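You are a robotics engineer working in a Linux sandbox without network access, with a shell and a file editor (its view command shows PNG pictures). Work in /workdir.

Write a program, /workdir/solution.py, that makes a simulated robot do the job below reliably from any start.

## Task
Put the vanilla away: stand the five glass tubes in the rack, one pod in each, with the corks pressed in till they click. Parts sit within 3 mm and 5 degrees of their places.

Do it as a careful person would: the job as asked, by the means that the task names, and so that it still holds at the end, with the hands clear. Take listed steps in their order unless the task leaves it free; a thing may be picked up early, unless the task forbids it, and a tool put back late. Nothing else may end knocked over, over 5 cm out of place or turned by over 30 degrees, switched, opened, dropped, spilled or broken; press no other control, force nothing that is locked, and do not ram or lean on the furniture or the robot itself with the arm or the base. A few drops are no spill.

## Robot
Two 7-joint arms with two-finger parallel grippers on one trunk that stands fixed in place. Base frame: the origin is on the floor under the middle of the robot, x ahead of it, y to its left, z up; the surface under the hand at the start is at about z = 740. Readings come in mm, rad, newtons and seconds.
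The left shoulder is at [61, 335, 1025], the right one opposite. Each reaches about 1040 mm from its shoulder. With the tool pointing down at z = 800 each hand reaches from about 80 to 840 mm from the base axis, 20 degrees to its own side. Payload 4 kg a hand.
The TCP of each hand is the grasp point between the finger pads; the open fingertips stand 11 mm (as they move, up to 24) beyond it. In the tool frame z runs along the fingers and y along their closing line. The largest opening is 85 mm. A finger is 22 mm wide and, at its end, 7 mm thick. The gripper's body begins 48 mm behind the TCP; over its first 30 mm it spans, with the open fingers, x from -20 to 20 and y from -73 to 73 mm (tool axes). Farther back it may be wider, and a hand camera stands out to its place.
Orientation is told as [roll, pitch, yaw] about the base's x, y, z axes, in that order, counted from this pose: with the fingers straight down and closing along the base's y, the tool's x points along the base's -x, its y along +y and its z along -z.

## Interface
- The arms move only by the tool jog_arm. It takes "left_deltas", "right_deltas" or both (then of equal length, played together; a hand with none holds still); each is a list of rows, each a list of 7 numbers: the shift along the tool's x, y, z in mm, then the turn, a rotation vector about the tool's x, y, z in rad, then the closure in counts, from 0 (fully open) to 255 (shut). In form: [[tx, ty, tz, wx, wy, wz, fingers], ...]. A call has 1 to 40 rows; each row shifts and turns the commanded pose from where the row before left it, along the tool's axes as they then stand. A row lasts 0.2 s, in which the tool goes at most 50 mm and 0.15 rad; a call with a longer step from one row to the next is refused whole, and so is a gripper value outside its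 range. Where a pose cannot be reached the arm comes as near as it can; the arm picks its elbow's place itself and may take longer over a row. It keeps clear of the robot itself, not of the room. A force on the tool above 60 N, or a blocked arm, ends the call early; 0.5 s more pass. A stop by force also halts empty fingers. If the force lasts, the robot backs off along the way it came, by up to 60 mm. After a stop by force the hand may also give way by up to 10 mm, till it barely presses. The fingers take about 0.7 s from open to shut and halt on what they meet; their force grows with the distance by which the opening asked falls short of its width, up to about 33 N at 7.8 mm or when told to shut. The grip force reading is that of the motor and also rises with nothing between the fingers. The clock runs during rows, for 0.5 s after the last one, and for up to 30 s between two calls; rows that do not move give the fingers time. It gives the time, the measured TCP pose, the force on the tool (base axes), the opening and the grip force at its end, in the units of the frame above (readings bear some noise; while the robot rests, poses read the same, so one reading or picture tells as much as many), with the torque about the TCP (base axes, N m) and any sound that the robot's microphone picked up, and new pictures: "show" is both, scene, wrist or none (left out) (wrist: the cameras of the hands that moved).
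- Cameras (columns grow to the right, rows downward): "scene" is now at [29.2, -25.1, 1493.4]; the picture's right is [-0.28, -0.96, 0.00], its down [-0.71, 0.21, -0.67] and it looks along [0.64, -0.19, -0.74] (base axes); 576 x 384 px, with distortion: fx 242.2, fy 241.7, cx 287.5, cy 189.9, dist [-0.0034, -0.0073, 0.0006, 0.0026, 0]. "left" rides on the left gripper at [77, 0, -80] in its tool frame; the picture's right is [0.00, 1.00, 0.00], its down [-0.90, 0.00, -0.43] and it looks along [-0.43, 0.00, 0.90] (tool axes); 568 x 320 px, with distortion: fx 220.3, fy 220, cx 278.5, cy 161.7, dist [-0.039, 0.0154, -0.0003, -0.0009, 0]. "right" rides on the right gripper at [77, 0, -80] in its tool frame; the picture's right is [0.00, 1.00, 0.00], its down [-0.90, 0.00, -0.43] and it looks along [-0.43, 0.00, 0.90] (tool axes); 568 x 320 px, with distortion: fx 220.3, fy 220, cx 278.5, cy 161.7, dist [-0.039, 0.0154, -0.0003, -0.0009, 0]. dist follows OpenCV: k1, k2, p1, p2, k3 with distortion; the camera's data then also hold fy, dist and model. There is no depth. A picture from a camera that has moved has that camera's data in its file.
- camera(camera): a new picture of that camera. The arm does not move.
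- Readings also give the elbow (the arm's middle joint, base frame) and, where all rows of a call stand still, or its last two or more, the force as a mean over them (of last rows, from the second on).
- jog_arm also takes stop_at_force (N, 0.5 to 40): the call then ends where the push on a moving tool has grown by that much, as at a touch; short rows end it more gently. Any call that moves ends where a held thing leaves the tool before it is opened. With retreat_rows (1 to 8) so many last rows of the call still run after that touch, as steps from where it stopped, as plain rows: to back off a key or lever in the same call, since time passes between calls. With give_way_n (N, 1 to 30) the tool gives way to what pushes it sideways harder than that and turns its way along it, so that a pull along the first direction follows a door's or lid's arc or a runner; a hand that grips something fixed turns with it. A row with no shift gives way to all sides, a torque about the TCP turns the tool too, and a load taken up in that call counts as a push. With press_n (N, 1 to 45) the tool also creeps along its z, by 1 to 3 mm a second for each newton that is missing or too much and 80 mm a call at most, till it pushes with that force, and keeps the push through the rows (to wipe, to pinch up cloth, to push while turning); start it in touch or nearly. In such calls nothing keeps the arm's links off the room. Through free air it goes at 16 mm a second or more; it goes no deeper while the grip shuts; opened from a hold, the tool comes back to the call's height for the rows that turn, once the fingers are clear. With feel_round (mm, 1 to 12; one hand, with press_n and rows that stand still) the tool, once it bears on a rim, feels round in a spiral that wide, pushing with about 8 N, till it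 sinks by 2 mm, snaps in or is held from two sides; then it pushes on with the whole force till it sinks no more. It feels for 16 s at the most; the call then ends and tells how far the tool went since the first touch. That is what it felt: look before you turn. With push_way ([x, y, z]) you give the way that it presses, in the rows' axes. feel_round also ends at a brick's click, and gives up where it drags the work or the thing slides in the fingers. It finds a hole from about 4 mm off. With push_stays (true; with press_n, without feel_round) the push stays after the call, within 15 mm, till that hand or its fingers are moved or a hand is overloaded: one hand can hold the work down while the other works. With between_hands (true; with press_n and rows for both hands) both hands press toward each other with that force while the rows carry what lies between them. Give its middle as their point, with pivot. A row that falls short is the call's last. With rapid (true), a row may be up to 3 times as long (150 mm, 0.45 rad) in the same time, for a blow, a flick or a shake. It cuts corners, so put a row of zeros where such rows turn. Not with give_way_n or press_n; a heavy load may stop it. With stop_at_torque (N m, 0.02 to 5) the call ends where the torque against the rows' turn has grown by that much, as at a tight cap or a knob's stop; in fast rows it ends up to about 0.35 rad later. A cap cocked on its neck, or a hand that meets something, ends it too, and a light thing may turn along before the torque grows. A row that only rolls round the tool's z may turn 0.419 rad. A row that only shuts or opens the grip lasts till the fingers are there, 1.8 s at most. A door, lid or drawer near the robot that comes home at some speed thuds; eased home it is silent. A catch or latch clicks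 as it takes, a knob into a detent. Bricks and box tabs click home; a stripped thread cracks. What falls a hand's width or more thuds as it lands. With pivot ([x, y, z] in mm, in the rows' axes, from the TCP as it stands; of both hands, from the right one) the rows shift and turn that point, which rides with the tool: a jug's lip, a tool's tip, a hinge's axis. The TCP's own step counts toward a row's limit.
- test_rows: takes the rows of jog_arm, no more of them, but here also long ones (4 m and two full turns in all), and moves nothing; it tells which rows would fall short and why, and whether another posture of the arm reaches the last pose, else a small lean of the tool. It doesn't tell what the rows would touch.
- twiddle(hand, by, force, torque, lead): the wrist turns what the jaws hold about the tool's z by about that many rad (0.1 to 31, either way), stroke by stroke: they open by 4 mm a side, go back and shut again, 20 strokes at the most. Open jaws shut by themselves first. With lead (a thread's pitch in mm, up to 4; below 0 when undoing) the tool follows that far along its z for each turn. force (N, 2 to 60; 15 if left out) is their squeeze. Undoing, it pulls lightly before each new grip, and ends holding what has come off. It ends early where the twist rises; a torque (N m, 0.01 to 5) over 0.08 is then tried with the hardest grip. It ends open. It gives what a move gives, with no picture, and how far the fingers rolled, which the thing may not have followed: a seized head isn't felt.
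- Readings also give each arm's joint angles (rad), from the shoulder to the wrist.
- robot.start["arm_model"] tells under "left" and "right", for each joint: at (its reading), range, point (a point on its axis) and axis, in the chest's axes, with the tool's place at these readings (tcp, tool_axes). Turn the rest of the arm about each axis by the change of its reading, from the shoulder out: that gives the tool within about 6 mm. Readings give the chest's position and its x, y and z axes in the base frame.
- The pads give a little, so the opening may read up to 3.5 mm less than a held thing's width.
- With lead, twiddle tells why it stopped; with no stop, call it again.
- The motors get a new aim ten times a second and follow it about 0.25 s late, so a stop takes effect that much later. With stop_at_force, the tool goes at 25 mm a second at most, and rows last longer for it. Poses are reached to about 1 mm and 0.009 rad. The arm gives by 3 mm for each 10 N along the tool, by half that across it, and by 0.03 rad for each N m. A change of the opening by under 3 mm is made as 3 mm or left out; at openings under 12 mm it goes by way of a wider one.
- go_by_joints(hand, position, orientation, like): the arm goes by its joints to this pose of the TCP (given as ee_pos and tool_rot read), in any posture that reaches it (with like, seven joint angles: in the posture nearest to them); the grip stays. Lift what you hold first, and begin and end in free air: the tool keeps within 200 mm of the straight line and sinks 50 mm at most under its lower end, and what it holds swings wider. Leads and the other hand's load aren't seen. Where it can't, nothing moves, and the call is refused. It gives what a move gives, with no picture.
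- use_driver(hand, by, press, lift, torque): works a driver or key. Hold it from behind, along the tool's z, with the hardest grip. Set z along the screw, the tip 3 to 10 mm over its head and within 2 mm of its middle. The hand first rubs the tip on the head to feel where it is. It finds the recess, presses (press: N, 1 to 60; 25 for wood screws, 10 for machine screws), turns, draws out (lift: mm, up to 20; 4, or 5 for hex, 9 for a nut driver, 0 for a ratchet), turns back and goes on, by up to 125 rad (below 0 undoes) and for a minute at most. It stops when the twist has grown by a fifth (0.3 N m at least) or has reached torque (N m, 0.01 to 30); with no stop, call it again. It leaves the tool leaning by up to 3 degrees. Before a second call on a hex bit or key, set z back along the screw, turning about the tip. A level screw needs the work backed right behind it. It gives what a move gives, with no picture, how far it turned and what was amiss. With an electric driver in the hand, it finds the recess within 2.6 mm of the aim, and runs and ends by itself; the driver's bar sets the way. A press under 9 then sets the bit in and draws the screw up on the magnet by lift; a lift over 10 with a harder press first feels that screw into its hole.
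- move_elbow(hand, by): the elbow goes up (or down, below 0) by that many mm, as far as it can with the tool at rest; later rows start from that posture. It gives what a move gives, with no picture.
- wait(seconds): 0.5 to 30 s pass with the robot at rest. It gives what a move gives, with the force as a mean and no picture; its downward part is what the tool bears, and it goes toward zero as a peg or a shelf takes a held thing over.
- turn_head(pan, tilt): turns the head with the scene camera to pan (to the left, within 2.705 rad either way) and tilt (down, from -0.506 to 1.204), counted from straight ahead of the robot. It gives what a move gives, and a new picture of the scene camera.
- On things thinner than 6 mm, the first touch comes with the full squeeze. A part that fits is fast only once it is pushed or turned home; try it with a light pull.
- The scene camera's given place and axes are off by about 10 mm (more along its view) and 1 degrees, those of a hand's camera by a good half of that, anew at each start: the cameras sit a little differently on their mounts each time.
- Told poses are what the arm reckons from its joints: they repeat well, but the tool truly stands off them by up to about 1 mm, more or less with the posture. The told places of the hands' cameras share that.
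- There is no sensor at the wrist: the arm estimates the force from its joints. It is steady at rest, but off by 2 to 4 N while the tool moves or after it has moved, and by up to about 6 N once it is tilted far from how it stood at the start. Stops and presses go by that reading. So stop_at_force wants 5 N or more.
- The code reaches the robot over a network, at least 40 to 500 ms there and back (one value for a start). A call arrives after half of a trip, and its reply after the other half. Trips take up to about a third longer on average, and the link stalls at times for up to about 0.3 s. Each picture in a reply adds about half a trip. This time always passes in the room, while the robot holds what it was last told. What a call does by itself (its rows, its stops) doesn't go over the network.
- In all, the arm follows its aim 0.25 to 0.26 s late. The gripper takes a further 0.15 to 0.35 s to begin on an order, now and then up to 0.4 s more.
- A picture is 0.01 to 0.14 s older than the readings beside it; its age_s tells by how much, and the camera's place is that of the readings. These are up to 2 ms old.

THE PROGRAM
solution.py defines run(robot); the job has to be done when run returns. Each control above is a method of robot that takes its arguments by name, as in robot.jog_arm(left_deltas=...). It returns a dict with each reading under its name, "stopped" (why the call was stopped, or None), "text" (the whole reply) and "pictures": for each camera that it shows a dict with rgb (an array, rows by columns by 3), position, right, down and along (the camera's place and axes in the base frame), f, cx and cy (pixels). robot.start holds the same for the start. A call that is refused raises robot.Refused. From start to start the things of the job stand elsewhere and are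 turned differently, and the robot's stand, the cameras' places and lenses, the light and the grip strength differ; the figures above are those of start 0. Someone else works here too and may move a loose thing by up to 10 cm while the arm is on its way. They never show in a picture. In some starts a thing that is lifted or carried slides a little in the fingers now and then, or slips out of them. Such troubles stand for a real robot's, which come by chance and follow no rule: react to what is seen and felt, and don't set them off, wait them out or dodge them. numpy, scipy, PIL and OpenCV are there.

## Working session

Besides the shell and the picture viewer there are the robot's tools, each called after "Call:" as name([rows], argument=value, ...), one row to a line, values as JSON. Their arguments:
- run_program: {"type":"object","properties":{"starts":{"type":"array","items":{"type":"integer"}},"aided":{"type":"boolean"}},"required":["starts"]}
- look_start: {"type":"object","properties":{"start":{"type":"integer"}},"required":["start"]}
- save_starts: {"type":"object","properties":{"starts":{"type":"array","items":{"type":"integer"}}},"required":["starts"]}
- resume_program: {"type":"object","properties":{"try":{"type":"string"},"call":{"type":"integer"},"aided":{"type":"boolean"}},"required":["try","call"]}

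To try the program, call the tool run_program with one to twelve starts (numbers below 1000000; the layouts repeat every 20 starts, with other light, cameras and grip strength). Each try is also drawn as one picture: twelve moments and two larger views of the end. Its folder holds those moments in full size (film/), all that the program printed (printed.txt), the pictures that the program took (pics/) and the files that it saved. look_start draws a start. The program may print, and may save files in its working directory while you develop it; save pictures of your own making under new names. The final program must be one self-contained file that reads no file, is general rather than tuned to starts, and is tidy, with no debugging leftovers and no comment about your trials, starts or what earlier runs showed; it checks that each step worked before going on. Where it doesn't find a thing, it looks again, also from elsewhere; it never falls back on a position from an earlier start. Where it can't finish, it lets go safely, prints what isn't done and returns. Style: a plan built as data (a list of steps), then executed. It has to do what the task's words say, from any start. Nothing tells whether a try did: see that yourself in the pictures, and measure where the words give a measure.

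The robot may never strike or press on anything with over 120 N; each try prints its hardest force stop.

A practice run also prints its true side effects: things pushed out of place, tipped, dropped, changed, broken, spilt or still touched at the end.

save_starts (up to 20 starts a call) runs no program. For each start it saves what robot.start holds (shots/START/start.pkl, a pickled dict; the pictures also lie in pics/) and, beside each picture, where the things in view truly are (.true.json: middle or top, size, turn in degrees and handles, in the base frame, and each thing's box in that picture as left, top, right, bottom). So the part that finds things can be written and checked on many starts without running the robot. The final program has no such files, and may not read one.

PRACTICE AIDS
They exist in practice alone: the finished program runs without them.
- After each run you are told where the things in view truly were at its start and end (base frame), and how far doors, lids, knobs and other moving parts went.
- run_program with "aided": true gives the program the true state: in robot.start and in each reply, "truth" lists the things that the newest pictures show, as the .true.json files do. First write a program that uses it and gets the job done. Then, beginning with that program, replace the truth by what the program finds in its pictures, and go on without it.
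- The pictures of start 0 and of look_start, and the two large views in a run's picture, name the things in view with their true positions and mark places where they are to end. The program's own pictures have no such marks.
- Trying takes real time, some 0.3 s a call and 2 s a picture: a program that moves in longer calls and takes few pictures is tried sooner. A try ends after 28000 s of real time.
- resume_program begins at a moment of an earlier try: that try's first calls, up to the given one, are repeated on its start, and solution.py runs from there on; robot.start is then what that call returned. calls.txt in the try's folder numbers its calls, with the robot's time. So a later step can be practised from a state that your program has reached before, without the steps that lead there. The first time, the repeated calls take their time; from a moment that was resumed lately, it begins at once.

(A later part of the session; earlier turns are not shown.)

Call:
run_program(starts=[1,2,4,6,9,12,13,17], aided=true)

```text
start 1: the program ran to its end; ended at 4764 s after 2779 calls; force stops 0; side effects: vanilla cork on the floor; vanilla cork on the floor; picture: runs/025_start1/film.png
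truly, at the start (base frame, mm): tube rack middle [567.0, 25.0, 784.0], turned -83.0 degrees; glass tube middle [561.0, 437.0, 766.0], turned -92.0 degrees; whole vanilla pod middle [617.0, -194.0, 764.0], turned -96.0 degrees; glass tube middle [559.0, 381.0, 766.0], turned -92.0 degrees; whole vanilla pod middle [611.0, -242.0, 764.0], turned -96.0 degrees; glass tube middle [557.0, 325.0, 766.0], turned -92.0 degrees; whole vanilla pod middle [606.0, -289.0, 764.0], turned -96.0 degrees; glass tube middle [554.0, 269.0, 766.0], turned -92.0 degrees; whole vanilla pod middle [601.0, -337.0, 764.0], turned -96.0 degrees; glass tube middle [552.0, 213.0, 766.0], turned -92.0 degrees; whole vanilla pod middle [596.0, -385.0, 764.0], turned -96.0 degrees; cork stopper middle [376.0, -254.0, 753.0], turned -56.0 degrees; cork stopper middle [466.0, -57.0, 753.0], turned -5.0 degrees; cork stopper middle [558.0, -481.0, 753.0], turned 4.0 degrees; cork stopper middle [610.0, -485.0, 753.0], turned 25.0 degrees; cork stopper middle [439.0, -475.0, 753.0], turned -161.0 degrees
truly, at the end (base frame, mm): tube rack middle [556.0, 26.0, 784.0], turned -87.0 degrees; glass tube middle [557.0, 26.0, 838.0], turned -141.0 degrees; whole vanilla pod middle [560.0, 22.0, 829.0], turned -53.0 degrees; glass tube middle [559.0, -22.0, 838.0], turned -142.0 degrees; whole vanilla pod middle [549.0, -164.0, 743.0], turned -122.0 degrees; glass tube middle [553.0, 122.0, 838.0], turned -143.0 degrees; whole vanilla pod middle [556.0, 118.0, 829.0], turned -42.0 degrees; glass tube middle [555.0, 75.0, 838.0], turned -141.0 degrees; whole vanilla pod middle [579.0, -192.0, 743.0], turned 59.0 degrees; glass tube middle [560.0, -70.0, 838.0], turned -117.0 degrees; whole vanilla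 pod middle [557.0, 70.0, 829.0], turned -48.0 degrees; cork stopper middle [376.0, -254.0, 753.0], turned -56.0 degrees; cork stopper middle [466.0, -57.0, 753.0], turned -5.0 degrees; cork stopper middle [384.0, -738.0, 14.0], turned -70.0 degrees; cork stopper middle [337.0, -1102.0, 14.0], turned -169.0 degrees; cork stopper middle [439.0, -475.0, 753.0], turned -161.0 degrees
1064] put a pod in tube 2: the pod slipped out of the right hand
   [call 1122] put a pod in tube 2: the board was not found
   [call 1163] put a pod in tube 1: the board was not found
   [call 1214] put a pod in tube 1: the board was not found
   [call 1277] put a pod in tube 1: the board was not found
   [call 1326] put a pod in tube 1: the board was not found
   [call 1385] put a pod in tube 1: the board was not found
   [call 1439] put a pod in tube 1: the board was not found
   [call 1492] put a pod in tube 1: the board was not found
   [call 1550] put a pod in tube 1: the board was not found
   [call 1586] set a cork in tube 3: the board was not found
   [call 1637] set a cork in tube 3: the board was not found
   [call 1691] set a cork in tube 3: the board was not found
   [call 1740] set a cork in tube 3: the board was not found
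   [call 1794] set a cork in tube 3: the board was not found
   [call 1844] set a cork in tube 3: the board was not found
   [call 1904] set a cork in tube 3: the board was not found
   [call 1960] set a cork in tube 3: the board was not found
   inject ('rack belief', 'cork')
   [call 1996] set a cork in tube 4: the board was not found
   [call 2049] set a cork in tube 4: the board was not found
   [call 2107] set a cork in tube 4: the board was not found
   [call 2156] set a cork in tube 4: the board was not found
   [call 2210] set a cork in tube 4: the board was not found
   [call 2260] set a cork in tube 4: the board was not found
   [call 2320] set a cork in tube 4: the board was not found
   [call 2365] set a cork in tube 4: the board was not found
   [call 2401] set a cork in tube 5: the board was not found
   [call 2459] set a cork in tube 5: the board was not found
   [call 2512] set a cork in tube 5: the board was not found
   [call 2564] set a cork in tube 5: the board was not found
   [call 2623] set a cork in tube 5: the board was not found
   [call 2672] set a cork in tube 5: the board was not found
   [call 2732] set a cork in tube 5: the board was not found
   [call 2777] set a cork in tube 5: the board was not found
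Not done: put a pod in tube 2; put a pod in tube 1; set a cork in tube 1; press the cork of tube 1 till it clicks; set a cork in tube 2; press the cork of tube 2 till it clicks; set a cork in tube 3; press the cork of tube 3 till it clicks; set a cork in tube 4; press the cork of tube 4 till it clicks; set a cork in tube 5; press the cork of tube 5 till it clicks
calls 2779 time 4763.5 cpu 922

start 2: the program ran to its end; ended at 2663 s after 1512 calls; force stops 0; side effects: none; picture: runs/025_start2/film.png
truly, at the start (base frame, mm): tube rack middle [623.0, 47.0, 784.0], turned -99.0 degrees; glass tube middle [638.0, 472.0, 766.0], turned -91.0 degrees; whole vanilla pod middle [663.0, -163.0, 764.0], turned -90.0 degrees; glass tube middle [636.0, 416.0, 766.0], turned -91.0 degrees; whole vanilla pod middle [663.0, -211.0, 764.0], turned -90.0 degrees; glass tube middle [635.0, 360.0, 766.0], turned -91.0 degrees; whole vanilla pod middle [663.0, -259.0, 764.0], turned -90.0 degrees; glass tube middle [634.0, 304.0, 766.0], turned -91.0 degrees; whole vanilla pod middle [663.0, -307.0, 764.0], turned -90.0 degrees; glass tube middle [633.0, 248.0, 766.0], turned -91.0 degrees; whole vanilla pod middle [663.0, -355.0, 764.0], turned -90.0 degrees; cork stopper middle [447.0, -80.0, 753.0], turned 31.0 degrees; cork stopper middle [736.0, -31.0, 753.0], turned -101.0 degrees; cork stopper middle [522.0, -179.0, 763.0], turned 44.0 degrees; cork stopper middle [477.0, -428.0, 753.0], turned 106.0 degrees; cork stopper middle [494.0, -380.0, 763.0], turned 166.0 degrees
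truly, at the end (base frame, mm): tube rack middle [624.0, 46.0, 784.0], turned -99.0 degrees; glass tube middle [624.0, 47.0, 838.0], turned -147.0 degrees; whole vanilla pod middle [631.0, 90.0, 829.0], turned -54.0 degrees; glass tube middle [608.0, -49.0, 838.0], turned -145.0 degrees; whole vanilla pod middle [665.0, -111.0, 743.0], turned -89.0 degrees; glass tube middle [616.0, -1.0, 838.0], turned -146.0 degrees; whole vanilla pod middle [619.0, -5.0, 829.0], turned -55.0 degrees; glass tube middle [632.0, 94.0, 838.0], turned -143.0 degrees; whole vanilla pod middle [625.0, 46.0, 829.0], turned -70.0 degrees; glass tube middle [639.0, 141.0, 838.0], turned -142.0 degrees; whole vanilla pod middle [638.0, 137.0, 829.0], turned -52.0 degrees; cork stopper middle [632.0, 94.0, 920.0], turned 67.0 degrees; cork stopper middle [639.0, 141.0, 920.0], turned 173.0 degrees; cork stopper middle [616.0, -1.0, 920.0], turned 80.0 degrees; cork stopper middle [477.0, -428.0, 753.0], turned 106.0 degrees; cork stopper middle [624.0, 47.0, 920.0], turned -158.0 degrees
   inject ('lost while holding', 'stand a tube in hole 1')
   [call 123] stand a tube in hole 1: injected
   inject ('rack belief', 'tube')
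   [call 217] stand a tube in hole 2: the rack has been moved
   inject tube drop
   [call 316] stand a tube in hole 3: the tube slipped out of the left hand
   inject ('lost while holding', 'stand a tube in hole 4')
   [call 407] stand a tube in hole 4: injected
   inject pod drop
   heard thud at call 590 put a pod in tube 4 take
   [call 591] put a pod in tube 4: the pod slipped out of the right hand
   inject ('lost while holding', 'put a pod in tube 3')
   [call 700] put a pod in tube 3: injected
   [call 803] put a pod in tube 1: no pod was found that can be taken
   [call 871] put a pod in tube 1: no pod was found that can be taken
   [call 921] put a pod in tube 1: no pod was found that can be taken
   [call 985] put a pod in tube 1: no pod was found that can be taken
   [call 1038] put a pod in tube 1: no pod was found that can be taken
   [call 1088] put a pod in tube 1: no pod was found that can be taken
   [call 1151] put a pod in tube 1: no pod was found that can be taken
   [call 1201] put a pod in tube 1: no pod was found that can be taken
   inject ('rack belief', 'cork')
   [call 1343] set a cork in tube 4: the rack is not where it was seen
   [call 1420] set a cork in tube 5: the cork is not where it was seen
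Not done: put a pod in tube 1; set a cork in tube 1; press the cork of tube 1 till it clicks
calls 1512 time 2662.5 cpu 669

start 4: the program ran to its end; ended at 2300 s after 1160 calls; force stops 0; side effects: none; picture: runs/025_start4/film.png
truly, at the start (base frame, mm): tube rack middle [612.0, 72.0, 784.0], turned -96.0 degrees; glass tube middle [608.0, 482.0, 766.0], turned -90.0 degrees; whole vanilla pod middle [685.0, -158.0, 764.0], turned -100.0 degrees; glass tube middle [608.0, 426.0, 766.0], turned -90.0 degrees; whole vanilla pod middle [677.0, -206.0, 764.0], turned -100.0 degrees; glass tube middle [608.0, 370.0, 766.0], turned -90.0 degrees; whole vanilla pod middle [669.0, -253.0, 764.0], turned -100.0 degrees; glass tube middle [608.0, 314.0, 766.0], turned -90.0 degrees; whole vanilla pod middle [661.0, -300.0, 764.0], turned -100.0 degrees; glass tube middle [608.0, 258.0, 766.0], turned -90.0 degrees; whole vanilla pod middle [653.0, -348.0, 764.0], turned -100.0 degrees; cork stopper middle [549.0, -301.0, 763.0], turned 115.0 degrees; cork stopper middle [428.0, -399.0, 753.0], turned -173.0 degrees; cork stopper middle [584.0, -389.0, 753.0], turned 153.0 degrees; cork stopper middle [450.0, 14.0, 753.0], turned -85.0 degrees; cork stopper middle [654.0, -104.0, 753.0], turned 4.0 degrees
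truly, at the end (base frame, mm): tube rack middle [612.0, 72.0, 784.0], turned -96.0 degrees; glass tube middle [612.0, 72.0, 838.0], turned -142.0 degrees; whole vanilla pod middle [611.0, 68.0, 829.0], turned -51.0 degrees; glass tube middle [617.0, 120.0, 838.0], turned -150.0 degrees; whole vanilla pod middle [604.0, -25.0, 829.0], turned -27.0 degrees; glass tube middle [607.0, 25.0, 838.0], turned -143.0 degrees; whole vanilla pod middle [607.0, 21.0, 829.0], turned -52.0 degrees; glass tube middle [622.0, 167.0, 838.0], turned -142.0 degrees; whole vanilla pod middle [622.0, 163.0, 829.0], turned -53.0 degrees; glass tube middle [602.0, -24.0, 838.0], turned -129.0 degrees; whole vanilla pod middle [616.0, 116.0, 829.0], turned -51.0 degrees; cork stopper middle [602.0, -24.0, 920.0], turned 154.0 degrees; cork stopper middle [617.0, 120.0, 920.0], turned -134.0 degrees; cork stopper middle [607.0, 25.0, 920.0], turned -79.0 degrees; cork stopper middle [622.0, 167.0, 920.0], turned -106.0 degrees; cork stopper middle [612.0, 72.0, 920.0], turned -64.0 degrees
   inject ('lost while holding', 'stand a tube in hole 1')
   [call 133] stand a tube in hole 1: injected
   inject ('rack belief', 'tube')
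   [call 203] stand a tube in hole 2: the rack has been moved
   inject tube drop
   [call 311] stand a tube in hole 3: the tube slipped out of the left hand
   inject ('lost while holding', 'stand a tube in hole 4')
   [call 400] stand a tube in hole 4: injected
   inject pod drop
   heard thud at call 572 put a pod in tube 4 take
   [call 573] put a pod in tube 4: the pod slipped out of the right hand
   inject ('lost while holding', 'put a pod in tube 3')
   [call 683] put a pod in tube 3: injected
   [call 790] put a pod in tube 2: no pod was found that can be taken
   inject ('rack belief', 'cork')
   [call 1039] set a cork in tube 4: the rack has been moved
All five tubes are filled and corked.
calls 1160 time 2300.0 cpu 399

start 6: the program ran to its end; ended at 1926 s after 1288 calls; force stops 0; side effects: none; picture: runs/025_start6/film.png
truly, at the start (base frame, mm): tube rack middle [622.0, -42.0, 784.0], turned -101.0 degrees; glass tube middle [590.0, 377.0, 766.0], turned -82.0 degrees; whole vanilla pod middle [642.0, -240.0, 764.0], turned -92.0 degrees; glass tube middle [598.0, 322.0, 766.0], turned -82.0 degrees; whole vanilla pod middle [640.0, -288.0, 764.0], turned -92.0 degrees; glass tube middle [605.0, 266.0, 766.0], turned -82.0 degrees; whole vanilla pod middle [639.0, -336.0, 764.0], turned -92.0 degrees; glass tube middle [613.0, 211.0, 766.0], turned -82.0 degrees; whole vanilla pod middle [637.0, -384.0, 764.0], turned -92.0 degrees; glass tube middle [620.0, 155.0, 766.0], turned -82.0 degrees; whole vanilla pod middle [636.0, -432.0, 764.0], turned -92.0 degrees; cork stopper middle [517.0, 50.0, 753.0], turned -54.0 degrees; cork stopper middle [493.0, -223.0, 763.0], turned -78.0 degrees; cork stopper middle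 [457.0, -374.0, 753.0], turned -6.0 degrees; cork stopper middle [525.0, -506.0, 753.0], turned -128.0 degrees; cork stopper middle [702.0, -513.0, 753.0], turned 36.0 degrees
truly, at the end (base frame, mm): tube rack middle [622.0, -42.0, 784.0], turned -101.0 degrees; glass tube middle [603.0, -136.0, 838.0], turned -140.0 degrees; whole vanilla pod middle [641.0, 48.0, 829.0], turned -56.0 degrees; glass tube middle [613.0, -89.0, 838.0], turned -148.0 degrees; whole vanilla pod middle [632.0, 2.0, 829.0], turned -50.0 degrees; glass tube middle [642.0, 52.0, 838.0], turned -147.0 degrees; whole vanilla pod middle [620.0, -45.0, 829.0], turned -67.0 degrees; glass tube middle [632.0, 6.0, 838.0], turned -129.0 degrees; whole vanilla pod middle [612.0, -93.0, 829.0], turned -56.0 degrees; glass tube middle [622.0, -42.0, 838.0], turned -143.0 degrees; whole vanilla pod middle [604.0, -140.0, 829.0], turned -58.0 degrees; cork stopper middle [622.0, -42.0, 920.0], turned -111.0 degrees; cork stopper middle [603.0, -136.0, 920.0], turned -45.0 degrees; cork stopper middle [613.0, -89.0, 920.0], turned -32.0 degrees; cork stopper middle [632.0, 6.0, 920.0], turned -90.0 degrees; cork stopper middle [642.0, 52.0, 920.0], turned 69.0 degrees
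   inject ('lost while holding', 'stand a tube in hole 1')
   [call 121] stand a tube in hole 1: injected
   inject ('rack belief', 'tube')
   [call 212] stand a tube in hole 2: the rack has been moved
   [call 300] stand a tube in hole 2: the tube is not seen in its place
   inject tube drop
   [call 367] stand a tube in hole 3: the tube slipped out of the left hand
   inject ('lost while holding', 'stand a tube in hole 4')
   [call 475] stand a tube in hole 4: injected
   [call 588] stand a tube in hole 4: the tube is not seen in its place
   inject pod drop
   heard thud at call 737 put a pod in tube 4 take
   [call 738] put a pod in tube 4: the pod slipped out of the right hand
   inject ('lost while holding', 'put a pod in tube 3')
   [call 855] put a pod in tube 3: injected
   inject ('rack belief', 'cork')
   [call 1159] set a cork in tube 4: the rack is not where it was seen
All five tubes are filled and corked.
calls 1288 time 1926.1 cpu 451

start 9: the program ran to its end; ended at 3296 s after 1793 calls; force stops 0; side effects: none; picture: runs/025_start9/film.png
truly, at the start (base frame, mm): tube rack middle [606.0, 5.0, 784.0], turned -89.0 degrees; glass tube middle [654.0, 437.0, 766.0], turned -95.0 degrees; whole vanilla pod middle [648.0, -200.0, 764.0], turned -90.0 degrees; glass tube middle [649.0, 381.0, 766.0], turned -95.0 degrees; whole vanilla pod middle [648.0, -248.0, 764.0], turned -90.0 degrees; glass tube middle [644.0, 325.0, 766.0], turned -95.0 degrees; whole vanilla pod middle [648.0, -296.0, 764.0], turned -90.0 degrees; glass tube middle [639.0, 270.0, 766.0], turned -95.0 degrees; whole vanilla pod middle [648.0, -344.0, 764.0], turned -90.0 degrees; glass tube middle [634.0, 214.0, 766.0], turned -95.0 degrees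; whole vanilla pod middle [648.0, -392.0, 764.0], turned -90.0 degrees; cork stopper middle [466.0, -375.0, 753.0], turned -31.0 degrees; cork stopper middle [453.0, -293.0, 753.0], turned 171.0 degrees; cork stopper middle [671.0, -468.0, 753.0], turned -124.0 degrees; cork stopper middle [517.0, -134.0, 753.0], turned 2.0 degrees; cork stopper middle [589.0, -166.0, 763.0], turned -18.0 degrees
truly, at the end (base frame, mm): tube rack middle [600.0, 5.0, 784.0], turned -90.0 degrees; glass tube middle [599.0, 101.0, 838.0], turned -136.0 degrees; whole vanilla pod middle [640.0, -166.0, 742.0], turned 102.0 degrees; glass tube middle [600.0, -91.0, 838.0], turned -143.0 degrees; whole vanilla pod middle [599.0, -39.0, 829.0], turned 113.0 degrees; glass tube middle [600.0, -42.0, 838.0], turned -144.0 degrees; whole vanilla pod middle [603.0, 51.0, 829.0], turned -47.0 degrees; glass tube middle [600.0, 54.0, 838.0], turned -143.0 degrees; whole vanilla pod middle [600.0, 1.0, 829.0], turned -46.0 degrees; glass tube middle [600.0, 5.0, 838.0], turned -142.0 degrees; whole vanilla pod middle [599.0, 97.0, 829.0], turned -46.0 degrees; cork stopper middle [599.0, 101.0, 920.0], turned 166.0 degrees; cork stopper middle [600.0, 54.0, 920.0], turned -146.0 degrees; cork stopper middle [600.0, -42.0, 920.0], turned -79.0 degrees; cork stopper middle [600.0, 5.0, 920.0], turned 48.0 degrees; cork stopper middle [591.0, -144.0, 753.0], turned -1.0 degrees
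   inject ('lost while holding', 'stand a tube in hole 1')
   [call 121] stand a tube in hole 1: injected
   inject ('rack belief', 'tube')
   [call 193] stand a tube in hole 2: the rack has been moved
   inject tube drop
   [call 304] stand a tube in hole 3: the tube slipped out of the left hand
   inject ('lost while holding', 'stand a tube in hole 4')
   [call 409] stand a tube in hole 4: injected
   inject pod drop
   heard thud at call 563 put a pod in tube 4 take
   [call 564] put a pod in tube 4: the pod slipped out of the right hand
   inject ('lost while holding', 'put a pod in tube 3')
   [call 670] put a pod in tube 3: injected
   [call 762] put a pod in tube 2: the pod can't be taken where it lies
   [call 835] put a pod in tube 2: the pod slipped out of the right hand
   [call 897] put a pod in tube 2: something is in the way of the fingers at the pod
   [call 963] put a pod in tube 2: the pod can't be taken where it lies
   [call 1022] put a pod in tube 2: something is in the way of the fingers at the pod
   [call 1117] put a pod in tube 1: no pod was found that can be taken
   [call 1186] put a pod in tube 1: the pod can't be taken where it lies
   [call 1241] put a pod in tube 1: no pod was found that can be taken
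   [call 1302] put a pod in tube 1: no pod was found that can be taken
   [call 1366] put a pod in tube 1: the pod can't be taken where it lies
   [call 1415] put a pod in tube 1: no pod was found that can be taken
   [call 1495] put a pod in tube 1: the pod can't be taken where it lies
   [call 1541] put a pod in tube 1: no pod was found that can be taken
   inject ('rack belief', 'cork')
   [call 1673] set a cork in tube 4: the rack is not where it was seen
Not done: put a pod in tube 1; set a cork in tube 1; press the cork of tube 1 till it clicks
calls 1793 time 3296.2 cpu 839

start 12: the program ran to its end; ended at 5684 s after 2881 calls; force stops 0; side effects: vanilla cork on the floor; vanilla cork on the floor; picture: runs/025_start12/film.png
truly, at the start (base frame, mm): tube rack middle [540.0, -37.0, 784.0], turned -93.0 degrees; glass tube middle [618.0, 388.0, 766.0], turned -102.0 degrees; whole vanilla pod middle [604.0, -256.0, 764.0], turned -77.0 degrees; glass tube middle [607.0, 333.0, 766.0], turned -102.0 degrees; whole vanilla pod middle [615.0, -303.0, 764.0], turned -77.0 degrees; glass tube middle [595.0, 278.0, 766.0], turned -102.0 degrees; whole vanilla pod middle [625.0, -349.0, 764.0], turned -77.0 degrees; glass tube middle [583.0, 223.0, 766.0], turned -102.0 degrees; whole vanilla pod middle [636.0, -396.0, 764.0], turned -77.0 degrees; glass tube middle [572.0, 169.0, 766.0], turned -102.0 degrees; whole vanilla pod middle [647.0, -443.0, 764.0], turned -77.0 degrees; cork stopper middle [476.0, -363.0, 763.0], turned -116.0 degrees; cork stopper middle [655.0, -111.0, 753.0], turned -93.0 degrees; cork stopper middle [426.0, -302.0, 753.0], turned 37.0 degrees; cork stopper middle [486.0, -308.0, 763.0], turned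 -19.0 degrees; cork stopper middle [549.0, -517.0, 753.0], turned -151.0 degrees
truly, at the end (base frame, mm): tube rack middle [376.0, -6.0, 775.0], turned -109.0 degrees; glass tube middle [271.0, -71.0, 740.0], turned -59.0 degrees; glass tube middle [270.0, -20.0, 731.0], turned -49.0 degrees; glass tube middle [324.0, 105.0, 742.0], turned -42.0 degrees; whole vanilla pod middle [267.0, 32.0, 713.0], turned -105.0 degrees; glass tube middle [301.0, 20.0, 740.0], turned -58.0 degrees; whole vanilla pod middle [55.0, 158.0, 49.0], turned -127.0 degrees; glass tube middle [322.0, 62.0, 744.0], turned -87.0 degrees; whole vanilla pod middle [324.0, 105.0, 735.0], turned -104.0 degrees; cork stopper middle [376.0, -849.0, 13.0], turned -107.0 degrees; cork stopper middle [388.0, -314.0, 754.0], turned 153.0 degrees; cork stopper middle [511.0, -414.0, 14.0], turned 152.0 degrees; cork stopper middle [549.0, -517.0, 753.0], turned -151.0 degrees; tube board middle [595.0, 278.0, 753.0], turned -102.0 degrees; pod board middle [578.0, -203.0, 766.0], turned -179.0 degrees
etdown
   [call 1233] let go: the right arm does not reach its pose
   [call 1297] put a pod in tube 1: the rack was not found
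   [call 1353] put a pod in tube 1: the rack was not found
   [call 1402] put a pod in tube 1: the rack was not found
   [call 1466] put a pod in tube 1: the rack was not found
   [call 1510] put a pod in tube 1: the rack was not found
   [call 1563] put a pod in tube 1: the rack was not found
   [call 1623] put a pod in tube 1: the rack was not found
   [call 1663] put a pod in tube 1: the rack was not found
   [call 1711] set a cork in tube 3: the rack was not found
   [call 1756] set a cork in tube 3: the rack was not found
   [call 1806] set a cork in tube 3: the rack was not found
   [call 1864] set a cork in tube 3: the rack was not found
   [call 1912] set a cork in tube 3: the rack was not found
   [call 1972] set a cork in tube 3: the rack was not found
   [call 2033] set a cork in tube 3: the rack was not found
   [call 2078] set a cork in tube 3: the rack was not found
   inject ('rack belief', 'cork')
   [call 2128] set a cork in tube 4: the rack was not found
   [call 2177] set a cork in tube 4: the rack was not found
   [call 2231] set a cork in tube 4: the rack was not found
   [call 2295] set a cork in tube 4: the rack was not found
   [call 2340] set a cork in tube 4: the rack was not found
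   [call 2401] set a cork in tube 4: the rack was not found
   [call 2455] set a cork in tube 4: the rack was not found
   [call 2504] set a cork in tube 4: the rack was not found
   [call 2580] set a cork in tube 5: the cork had to be set down to be taken anew
   heard thud at call 2581 set a cork in tube 5 witness
   [call 2586] set a cork in tube 5: the cork is not where it was seen
   [call 2630] set a cork in tube 5: the rack was not found
   [call 2674] set a cork in tube 5: the rack was not found
   [call 2733] set a cork in tube 5: the rack was not found
   [call 2773] set a cork in tube 5: the rack was not found
   [call 2830] set a cork in tube 5: the rack was not found
   [call 2879] set a cork in tube 5: the rack was not found
Not done: put a pod in tube 2; put a pod in tube 1; set a cork in tube 1; press the cork of tube 1 till it clicks; set a cork in tube 2; press the cork of tube 2 till it clicks; set a cork in tube 3; press the cork of tube 3 till it clicks; set a cork in tube 4; press the cork of tube 4 till it clicks; set a cork in tube 5; press the cork of tube 5 till it clicks
calls 2881 time 5683.9 cpu 807

start 13: the program ran to its end; ended at 1943 s after 1225 calls; force stops 0; side effects: none; picture: runs/025_start13/film.png
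truly, at the start (base frame, mm): tube rack middle [598.0, 10.0, 784.0], turned -90.0 degrees; glass tube middle [627.0, 425.0, 766.0], turned -83.0 degrees; whole vanilla pod middle [648.0, -200.0, 764.0], turned -90.0 degrees; glass tube middle [634.0, 369.0, 766.0], turned -83.0 degrees; whole vanilla pod middle [648.0, -248.0, 764.0], turned -90.0 degrees; glass tube middle [641.0, 313.0, 766.0], turned -83.0 degrees; whole vanilla pod middle [648.0, -296.0, 764.0], turned -90.0 degrees; glass tube middle [648.0, 258.0, 766.0], turned -83.0 degrees; whole vanilla pod middle [648.0, -344.0, 764.0], turned -90.0 degrees; glass tube middle [654.0, 202.0, 766.0], turned -83.0 degrees; whole vanilla pod middle [648.0, -392.0, 764.0], turned -90.0 degrees; cork stopper middle [547.0, -371.0, 763.0], turned 102.0 degrees; cork stopper middle [490.0, -452.0, 753.0], turned 167.0 degrees; cork stopper middle [601.0, -467.0, 753.0], turned 116.0 degrees; cork stopper middle [672.0, -88.0, 753.0], turned 105.0 degrees; cork stopper middle [437.0, -212.0, 753.0], turned -2.0 degrees
truly, at the end (base frame, mm): tube rack middle [598.0, 10.0, 784.0], turned -90.0 degrees; glass tube middle [598.0, -38.0, 838.0], turned -146.0 degrees; whole vanilla pod middle [599.0, 55.0, 829.0], turned -56.0 degrees; glass tube middle [598.0, -86.0, 838.0], turned -137.0 degrees; whole vanilla pod middle [602.0, -41.0, 829.0], turned -45.0 degrees; glass tube middle [598.0, 57.0, 838.0], turned -144.0 degrees; whole vanilla pod middle [597.0, 7.0, 829.0], turned -47.0 degrees; glass tube middle [598.0, 106.0, 838.0], turned -133.0 degrees; whole vanilla pod middle [601.0, 103.0, 829.0], turned -45.0 degrees; glass tube middle [598.0, 10.0, 838.0], turned -135.0 degrees; whole vanilla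 pod middle [598.0, -90.0, 829.0], turned -54.0 degrees; cork stopper middle [598.0, -86.0, 920.0], turned 147.0 degrees; cork stopper middle [598.0, 57.0, 920.0], turned -122.0 degrees; cork stopper middle [598.0, 10.0, 920.0], turned 161.0 degrees; cork stopper middle [598.0, 106.0, 920.0], turned 30.0 degrees; cork stopper middle [598.0, -38.0, 920.0], turned 42.0 degrees
   inject ('lost while holding', 'stand a tube in hole 1')
   [call 128] stand a tube in hole 1: injected
   inject ('rack belief', 'tube')
   [call 201] stand a tube in hole 2: the rack has been moved
   [call 268] stand a tube in hole 2: stopped in row 19 (left hand): the arm was blocked (upper arm on something outside); the commanded pose is now the measured one
   inject tube drop
   [call 339] stand a tube in hole 3: the tube slipped out of the left hand
   [call 431] stand a tube in hole 4: the tube has been moved
   inject ('lost while holding', 'stand a tube in hole 4')
   [call 506] stand a tube in hole 4: injected
   inject pod drop
   heard thud at call 676 put a pod in tube 4 take
   [call 677] put a pod in tube 4: the pod slipped out of the right hand
   inject ('lost while holding', 'put a pod in tube 3')
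   [call 793] put a pod in tube 3: injected
   inject ('rack belief', 'cork')
   [call 1102] set a cork in tube 4: the rack is not where it was seen
All five tubes are filled and corked.
calls 1225 time 1943.0 cpu 449

start 17: the program ran to its end; ended at 4433 s after 3007 calls; force stops 8, the hardest at 77 N; side effects: vanilla board tipped; vanilla board on the floor; vanilla cork on the floor; vanilla bean on the floor; picture: runs/025_start17/film.png
truly, at the start (base frame, mm): tube rack middle [547.0, -53.0, 784.0], turned -87.0 degrees; glass tube middle [602.0, 379.0, 766.0], turned -95.0 degrees; whole vanilla pod middle [598.0, -250.0, 764.0], turned -90.0 degrees; glass tube middle [597.0, 323.0, 766.0], turned -95.0 degrees; whole vanilla pod middle [598.0, -298.0, 764.0], turned -90.0 degrees; glass tube middle [592.0, 267.0, 766.0], turned -95.0 degrees; whole vanilla pod middle [598.0, -346.0, 764.0], turned -90.0 degrees; glass tube middle [587.0, 211.0, 766.0], turned -95.0 degrees; whole vanilla pod middle [598.0, -394.0, 764.0], turned -90.0 degrees; glass tube middle [581.0, 156.0, 766.0], turned -95.0 degrees; whole vanilla pod middle [598.0, -442.0, 764.0], turned -90.0 degrees; cork stopper middle [498.0, -391.0, 763.0], turned -134.0 degrees; cork stopper middle [438.0, -117.0, 753.0], turned 77.0 degrees; cork stopper middle [738.0, -415.0, 753.0], turned -89.0 degrees; cork stopper middle [474.0, -498.0, 753.0], turned -135.0 degrees; cork stopper middle [366.0, -436.0, 753.0], turned -153.0 degrees
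truly, at the end (base frame, mm): tube rack middle [650.0, -48.0, 778.0], turned -87.0 degrees; glass tube middle [712.0, -141.0, 764.0], turned -75.0 degrees; whole vanilla pod middle [705.0, -45.0, 760.0], turned -86.0 degrees; glass tube middle [710.0, -93.0, 764.0], turned -75.0 degrees; glass tube middle [702.0, 51.0, 764.0], turned -75.0 degrees; whole vanilla pod middle [443.0, -184.0, 743.0], turned -38.0 degrees; glass tube middle [705.0, 3.0, 764.0], turned -75.0 degrees; glass tube middle [703.0, -45.0, 767.0], turned -72.0 degrees; cork stopper middle [438.0, -117.0, 753.0], turned 77.0 degrees; cork stopper middle [540.0, -126.0, 753.0], turned 59.0 degrees; cork stopper middle [366.0, -436.0, 753.0], turned -153.0 degrees; tube board middle [592.0, 267.0, 753.0], turned -95.0 degrees
od in tube 1: the rack was not found
   [call 1373] put a pod in tube 1: the rack was not found
   [call 1422] put a pod in tube 1: the rack was not found
   heard thud, thud at call 1510 put a pod in tube 1 ease
   [call 1510] put a pod in tube 1: the pod slipped out of the right hand
   heard thud, thud, thud, thud at call 1511 put a pod in tube 1 witness
   [call 1569] put a pod in tube 1: the rack was not found
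   [call 1622] put a pod in tube 1: the rack was not found
   [call 1675] put a pod in tube 1: the rack was not found
   [call 1738] put a pod in tube 1: the rack was not found
   [call 1774] set a cork in tube 3: the rack was not found
   [call 1828] set a cork in tube 3: the rack was not found
   [call 1887] set a cork in tube 3: the rack was not found
   [call 1936] set a cork in tube 3: the rack was not found
   [call 1990] set a cork in tube 3: the rack was not found
   [call 2043] set a cork in tube 3: the rack was not found
   [call 2102] set a cork in tube 3: the rack was not found
   [call 2158] set a cork in tube 3: the rack was not found
   inject ('rack belief', 'cork')
   [call 2194] set a cork in tube 4: the rack was not found
   [call 2248] set a cork in tube 4: the rack was not found
   [call 2306] set a cork in tube 4: the rack was not found
   [call 2355] set a cork in tube 4: the rack was not found
   [call 2409] set a cork in tube 4: the rack was not found
   [call 2464] set a cork in tube 4: the rack was not found
   [call 2525] set a cork in tube 4: the rack was not found
   [call 2581] set a cork in tube 4: the rack was not found
   [call 2617] set a cork in tube 5: the rack was not found
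   [call 2670] set a cork in tube 5: the rack was not found
   [call 2724] set a cork in tube 5: the rack was not found
   [call 2776] set a cork in tube 5: the rack was not found
   [call 2830] set a cork in tube 5: the rack was not found
   [call 2880] set a cork in tube 5: the rack was not found
   [call 2967] set a cork in tube 5: the cork had to be set down to be taken anew
   [call 2999] set a cork in tube 5: the rack is not where it was seen
Not done: put a pod in tube 2; put a pod in tube 1; set a cork in tube 1; press the cork of tube 1 till it clicks; set a cork in tube 2; press the cork of tube 2 till it clicks; set a cork in tube 3; press the cork of tube 3 till it clicks; set a cork in tube 4; press the cork of tube 4 till it clicks; set a cork in tube 5; press the cork of tube 5 till it clicks
calls 3007 time 4433.1 cpu 777
```

```bash
cd /workdir; for n in 1 12 17; do echo "=== $n"; grep -v "not found" runs/025_start$n/printed.txt | cut -c1-170 | head -32 | tail -n +9; done
```

```text
=== 1
   [call 499] stand a tube in hole 5: the tube is not where it was seen
   inject pod drop
   heard thud at call 636 put a pod in tube 4 take
   [call 637] put a pod in tube 4: the pod slipped out of the right hand
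   inject ('lost while holding', 'put a pod in tube 3')
   [call 754] put a pod in tube 3: injected
   [call 843] put a pod in tube 2: the pod slipped out of the right hand
   heard thud, thud, thud, thud at call 844 put a pod in tube 2 witness
   [call 899] put a pod in tube 2: the pod can't be taken where it lies
   [call 998] put a pod in tube 2: the pod met something 99 mm above its place
   [call 1014] put a pod in tube 2: the pod met something 101 mm above its place
   [call 1032] put a pod in tube 2: the pod met something 100 mm above its place
   [call 1044] put a pod in tube 2: stopped in row 8 (right hand): the held thing left the tool; the commanded pose is now the measured one
   [call 1064] put a pod in tube 2: the pod slipped out of the right hand
   inject ('rack belief', 'cork')
Not done: put a pod in tube 2; put a pod in tube 1; set a cork in tube 1; press the cork of tube 1 till it clicks; set a cork in tube 2; press the cork of tube 2 till it 
calls 2779 time 4763.5 cpu 922
=== 12
   inject pod drop
   heard thud at call 540 put a pod in tube 4 take
   [call 541] put a pod in tube 4: the pod slipped out of the right hand
   inject ('lost while holding', 'put a pod in tube 3')
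   [call 647] put a pod in tube 3: injected
   [call 791] put a pod in tube 2: the pod slipped out of the right hand
   [call 857] put a pod in tube 2: the pod is seen differently at each look
   [call 904] put a pod in tube 2: the pod can't be taken where it lies
   [call 970] put a pod in tube 2: the pod can't be taken where it lies
   [call 1021] put a pod in tube 2: the pod can't be taken where it lies
   [call 1073] put a pod in tube 2: the pod can't be taken where it lies
   [call 1161] put a pod in tube 2: the rack is not where it was seen
   heard thud, thud, thud, thud at call 1222 let go setdown
   [call 1225] let go: the right arm does not reach its pose
   heard thud, thud at call 1226 let go setdown
   [call 1233] let go: the right arm does not reach its pose
   inject ('rack belief', 'cork')
   [call 2580] set a cork in tube 5: the cork had to be set down to be taken anew
   heard thud at call 2581 set a cork in tube 5 witness
   [call 2586] set a cork in tube 5: the cork is not where it was seen
Not done: put a pod in tube 2; put a pod in tube 1; set a cork in tube 1; press the cork of tube 1 till it clicks; set a cork in tube 2; press the cork of tube 2 till it 
calls 2881 time 5683.9 cpu 807
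=== 17
   [call 436] stand a tube in hole 4: injected
   [call 549] stand a tube in hole 4: the tube is not seen in its place
   inject pod drop
   heard thud at call 700 put a pod in tube 4 take
   [call 701] put a pod in tube 4: the pod slipped out of the right hand
   inject ('lost while holding', 'put a pod in tube 3')
   [call 806] put a pod in tube 3: injected
   [call 863] put a pod in tube 2: no pod was found that can be taken
   heard thud, thud, thud, thud at call 945 put a pod in tube 2 lineup
   [call 964] put a pod in tube 2: the pod met something 92 mm above its place
   [call 979] put a pod in tube 2: the pod met something 82 mm above its place
   [call 990] put a pod in tube 2: the pod met something 92 mm above its place
   [call 1007] put a pod in tube 2: the pod met something 82 mm above its place
   [call 1203] let go: stopped in row 6 (right hand): the force on the tool passed its limit at 60 N (the readings are from after the stop); the commanded pose is now the
   [call 1205] let go: stopped in row 3 (right hand): the force on the tool passed its limit at 62 N (the readings are from after the stop); the commanded pose is now the
   [call 1207] let go: stopped in row 3 (right hand): the force on the tool passed its limit at 68 N (the readings are from after the stop); the commanded pose is now the
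   [call 1209] let go: stopped in row 3 (right hand): the force on the tool passed its limit at 68 N (the readings are from after the stop); the commanded pose is now the
   [call 1211] let go: stopped in row 3 (right hand): the force on the tool passed its limit at 77 N (the readings are from after the stop); the commanded pose is now the
   [call 1213] let go: stopped in row 3 (right hand): the force on the tool passed its limit at 70 N (the readings are from after the stop); the commanded pose is now the
   [call 1215] let go: stopped in row 2 (right hand): the force on the tool passed its limit at 67 N (the readings are from after the stop); the commanded pose is now the
   [call 1217] let go: stopped in row 2 (right hand): the force on the tool passed its limit at 75 N (the readings are from after the stop); the commanded pose is now the
   heard thud, thud at call 1510 put a pod in tube 1 ease
   [call 1510] put a pod in tube 1: the pod slipped out of the right hand
   heard thud, thud, thud, thud at call 1511 put a pod in tube 1 witness
```

```bash
cd /workdir; show(){ awk -v a=$2 -v b=$3 '{ if ($1 ~ /^[0-9]+$/) n=$1; if (n>=a && n<=b) print }' runs/025_start$1/log.txt | grep -v "FIT find_parts\|PIC" | sed 's/\[[-0-9., ]*\] *\(stopped\|HEARD\|$\)/\1/' | cut -c1-175; }; echo == 1; grep "STOCK pod\|STOCK board" runs/025_start1/log.txt | sed -n 36,48p; show 1 826 845; echo == 17; show 17 924 946
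```

```text
== 1
STOCK pod [ 611.7 -242.2  764.3] 0
STOCK board [ 566.7 -284.3  740. ] -6.3
STOCK pod [ 595.9 -385.5  764.2] 0
STOCK pod [ 617.  -194.5  764.1] 0
STOCK pod [ 619.3 -387.6  764.2] 0
STOCK pod [ 558.9 -307.4  761.4] 0
STOCK board [ 567.3 -284.5  740. ] -6.1
STOCK pod [ 648.8 -316.2  763.3] 0
STOCK pod [ 560.4 -307.   763.1] 0
STOCK board [ 682.6 -462.3  740. ] 7.0
STOCK pod [ 759.6 -397.6  764.3] 0
STOCK pod [ 762.8 -414.4  753.2] 0
STOCK board [ 682.4 -462.   740. ] 6.9
  826 1544.4 jog r take 1 [763.4, -336.1, 877.9] w 22.0 F [-0.2, -0.4, 0.0] 
FIT look_again pod 0.45 [ 644.7 -307.7  752.5] tilt 90 err [ 33.7 -65.7 -12. ] 89.7deg foot [  93.  -139.3  -12. ] (tilt 90)
FIT check pod 0.45 [ 644.7 -307.7  752.5] tilt 90 err [ 33.7 -65.7 -12. ] 89.7deg foot [  93.  -139.3  -12. ] (tilt 90)
  828 1547.4 jog r take 3 [641.8, -334.5, 844.7] w 22.0 F [0.3, -0.5, -0.1] 
  829 1548.3 jog r take 1 [641.9, -334.2, 844.2] w 22.0 F [0.3, -0.5, 0.0] 
FIT look_again pod 0.43 [ 649.3 -315.5  762.3] tilt 90 err [ 38.3 -73.5  -2.2] 90.0deg foot [  97.9 -147.2   -2.2] (tilt 90)
FIT check pod 0.43 [ 649.  -316.8  762.3] tilt 90 err [ 38.  -74.8  -2.2] 90.0deg foot [  97.7 -148.4   -2.2] (tilt 90)
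  831 1550.5 jog r take 1 [646.9, -342.0, 846.0] w 22.0 F [-0.9, 0.8, -0.1] 
  832 1551.3 jog r take 1 [646.9, -341.9, 846.1] w 22.0 F [-0.7, 0.8, 0.0] 
FIT look_again pod 0.43 [ 649.4 -316.   762.5] tilt 90 err [ 38.4 -74.   -2. ] 89.7deg foot [  97.7 -147.6   -2.1] (tilt 90)
FIT check pod 0.43 [ 649.3 -316.   762.5] tilt 90 err [ 38.3 -74.   -2. ] 89.7deg foot [  97.6 -147.6   -2.1] (tilt 90)
  834 1553.9 jog r closeon 4 [647.2, -341.7, 803.9] w 22.0 F [-0.7, -0.8, 1.4] 
  835 1554.9 jog r closeon 2 [646.0, -341.9, 805.0] w 22.0 F [-1.0, -1.1, 0.7] 
  836 1556.0 jog r closeon 2 [646.1, -340.8, 804.0] w 22.0 F [-1.0, -1.3, 1.4] 
  837 1557.8 jog r closeon 4 [646.7, -341.2, 775.6] w 22.0 F [-0.5, 0.0, 1.5] 
FEEL closeon  drop 28.0 left -0.4
  838 1558.8 jog r closeon 2 [646.9, -341.1, 776.1] w 22.0 F [-0.4, -0.1, 1.5] 
  839 1559.7 jog r closeon 1 [646.9, -341.1, 776.0] w 22.0 F [-0.5, 0.0, 1.5] 
FIT check pod 0.32 [ 649.5 -317.5  762.5] tilt 90 err [ 38.5 -75.5  -2. ] 89.7deg foot [  97.8 -149.1   -2.1] (tilt 90)
  841 1561.5 jog r closeon 1 [646.4, -341.0, 776.0] w 8.1 F [-0.8, 0.1, 1.2] 
  842 1562.6 jog r closeon 2 [646.8, -341.7, 826.1] w 9.2 F [-1.0, -0.1, -7.3] 
  843 1565.8 jog r lineup 25 [641.6, -325.2, 1047.7] w 0.0 F [-0.4, -0.4, 1.2] stopped in row 7 (right hand): the held thing left the tool; 
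TROUBLE Lost the pod slipped out of the right hand
  844 1572.7 jog r witness 30 [516.3, -156.8, 1048.0] w 10.0 F [0.9, -0.3, 0.0] HEARD thud, thud, thud, thud
  845 1573.7 jog r witness 2 [515.4, -156.1, 971.4] w 10.0 F [1.0, -0.9, 0.6] 
== 17
  924 1533.5 jog r take 13 [419.1, -291.9, 878.4] w 21.6 F [-0.5, -1.1, 1.6] 
  925 1535.8 jog r ease 8 [418.4, -292.5, 1109.8] w 21.6 F [-0.2, -1.6, 0.8] 
  926 1537.6 go_ r ease 0 [419.0, -291.7, 1110.4] w 21.6 F [0.9, -0.8, 0.2] 
  927 1539.3 go_ r ease 0 [418.7, -290.9, 1109.6] w 21.6 F [0.7, -2.5, 0.3] 
  928 1541.1 go_ r ease 0 [419.1, -291.8, 1110.2] w 21.6 F [1.5, -0.6, -0.3] 
  929 1542.9 jog r ease 6 [419.0, -291.8, 878.3] w 21.6 F [0.2, 0.2, 0.4] 
  930 1543.7 jog r take 1 [418.8, -292.2, 878.7] w 21.6 F [0.2, -0.3, 0.1] 
FIT look_again pod 0.40 [ 561.6 -284.8  752.6] tilt 90 err [-36.4  61.2 -11.9] 89.8deg foot [-103.2   -5.8  -11.9] (tilt 90)
FIT check pod 0.40 [ 561.6 -284.8  752.6] tilt 90 err [-36.4  61.2 -11.9] 89.8deg foot [-103.2   -5.8  -11.9] (tilt 90)
  932 1546.4 jog r take 4 [561.2, -310.9, 844.4] w 21.6 F [-1.0, -1.5, 0.3] 
  933 1547.2 jog r take 1 [561.2, -310.9, 844.5] w 21.6 F [-0.8, -1.7, 0.0] 
FIT look_again pod 0.38 [ 554.3 -292.9  762.8] tilt 90 err [-43.7  53.1  -1.7] 89.9deg foot [-110.6  -13.9   -1.7] (tilt 90)
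FIT check pod 0.41 [ 554.4 -293.1  762.8] tilt 90 err [-43.6  52.9  -1.7] 89.9deg foot [ 23.3 -14.1  -1.7] (tilt 90)
  935 1549.0 jog r take 1 [553.9, -318.0, 846.8] w 21.6 F [1.3, -0.2, 0.4] 
  936 1549.8 jog r take 1 [554.0, -318.3, 846.9] w 21.6 F [1.8, 0.0, 0.1] 
FIT look_again pod 0.38 [ 554.4 -292.8  762.8] tilt 90 err [-43.6  53.2  -1.7] 89.9deg foot [-110.5  -13.8   -1.7] (tilt 90)
FIT check pod 0.41 [ 554.5 -292.9  762.8] tilt 90 err [-43.5  53.1  -1.7] 90.0deg foot [-110.4  -13.9   -1.7] (tilt 90)
  938 1552.1 jog r closeon 4 [554.3, -318.4, 804.2] w 21.6 F [0.4, -0.8, -0.2] 
  939 1553.8 jog r closeon 4 [553.8, -318.4, 776.3] w 21.6 F [0.8, -0.5, 1.0] 
FEEL closeon  drop 28.0 left 0.1
  940 1554.8 jog r closeon 2 [553.9, -318.7, 776.7] w 21.6 F [0.7, -0.8, 1.4] 
  941 1555.6 jog r closeon 1 [553.9, -318.7, 776.7] w 21.6 F [0.6, -0.5, 1.0] 
FIT check pod 0.36 [ 554.7 -292.3  762.8] tilt 90 err [-43.3  53.7  -1.7] 89.8deg foot [-110.1  -13.3   -1.7] (tilt 90)
  943 1557.0 jog r closeon 1 [553.9, -318.7, 776.7] w 8.1 F [0.6, -0.4, 1.1] 
  944 1558.1 jog r closeon 2 [553.4, -318.4, 826.3] w 8.1 F [-0.8, -1.0, -5.7] 
  945 1566.1 jog r lineup 30 [545.2, -114.9, 1046.3] w 8.1 F [1.6, -0.9, -4.4] HEARD thud, thud, thud, thud
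  946 1567.2 jog r ease 3 [545.1, -115.1, 1109.2] w 8.1 F [2.0, -1.0, -5.2] 
```

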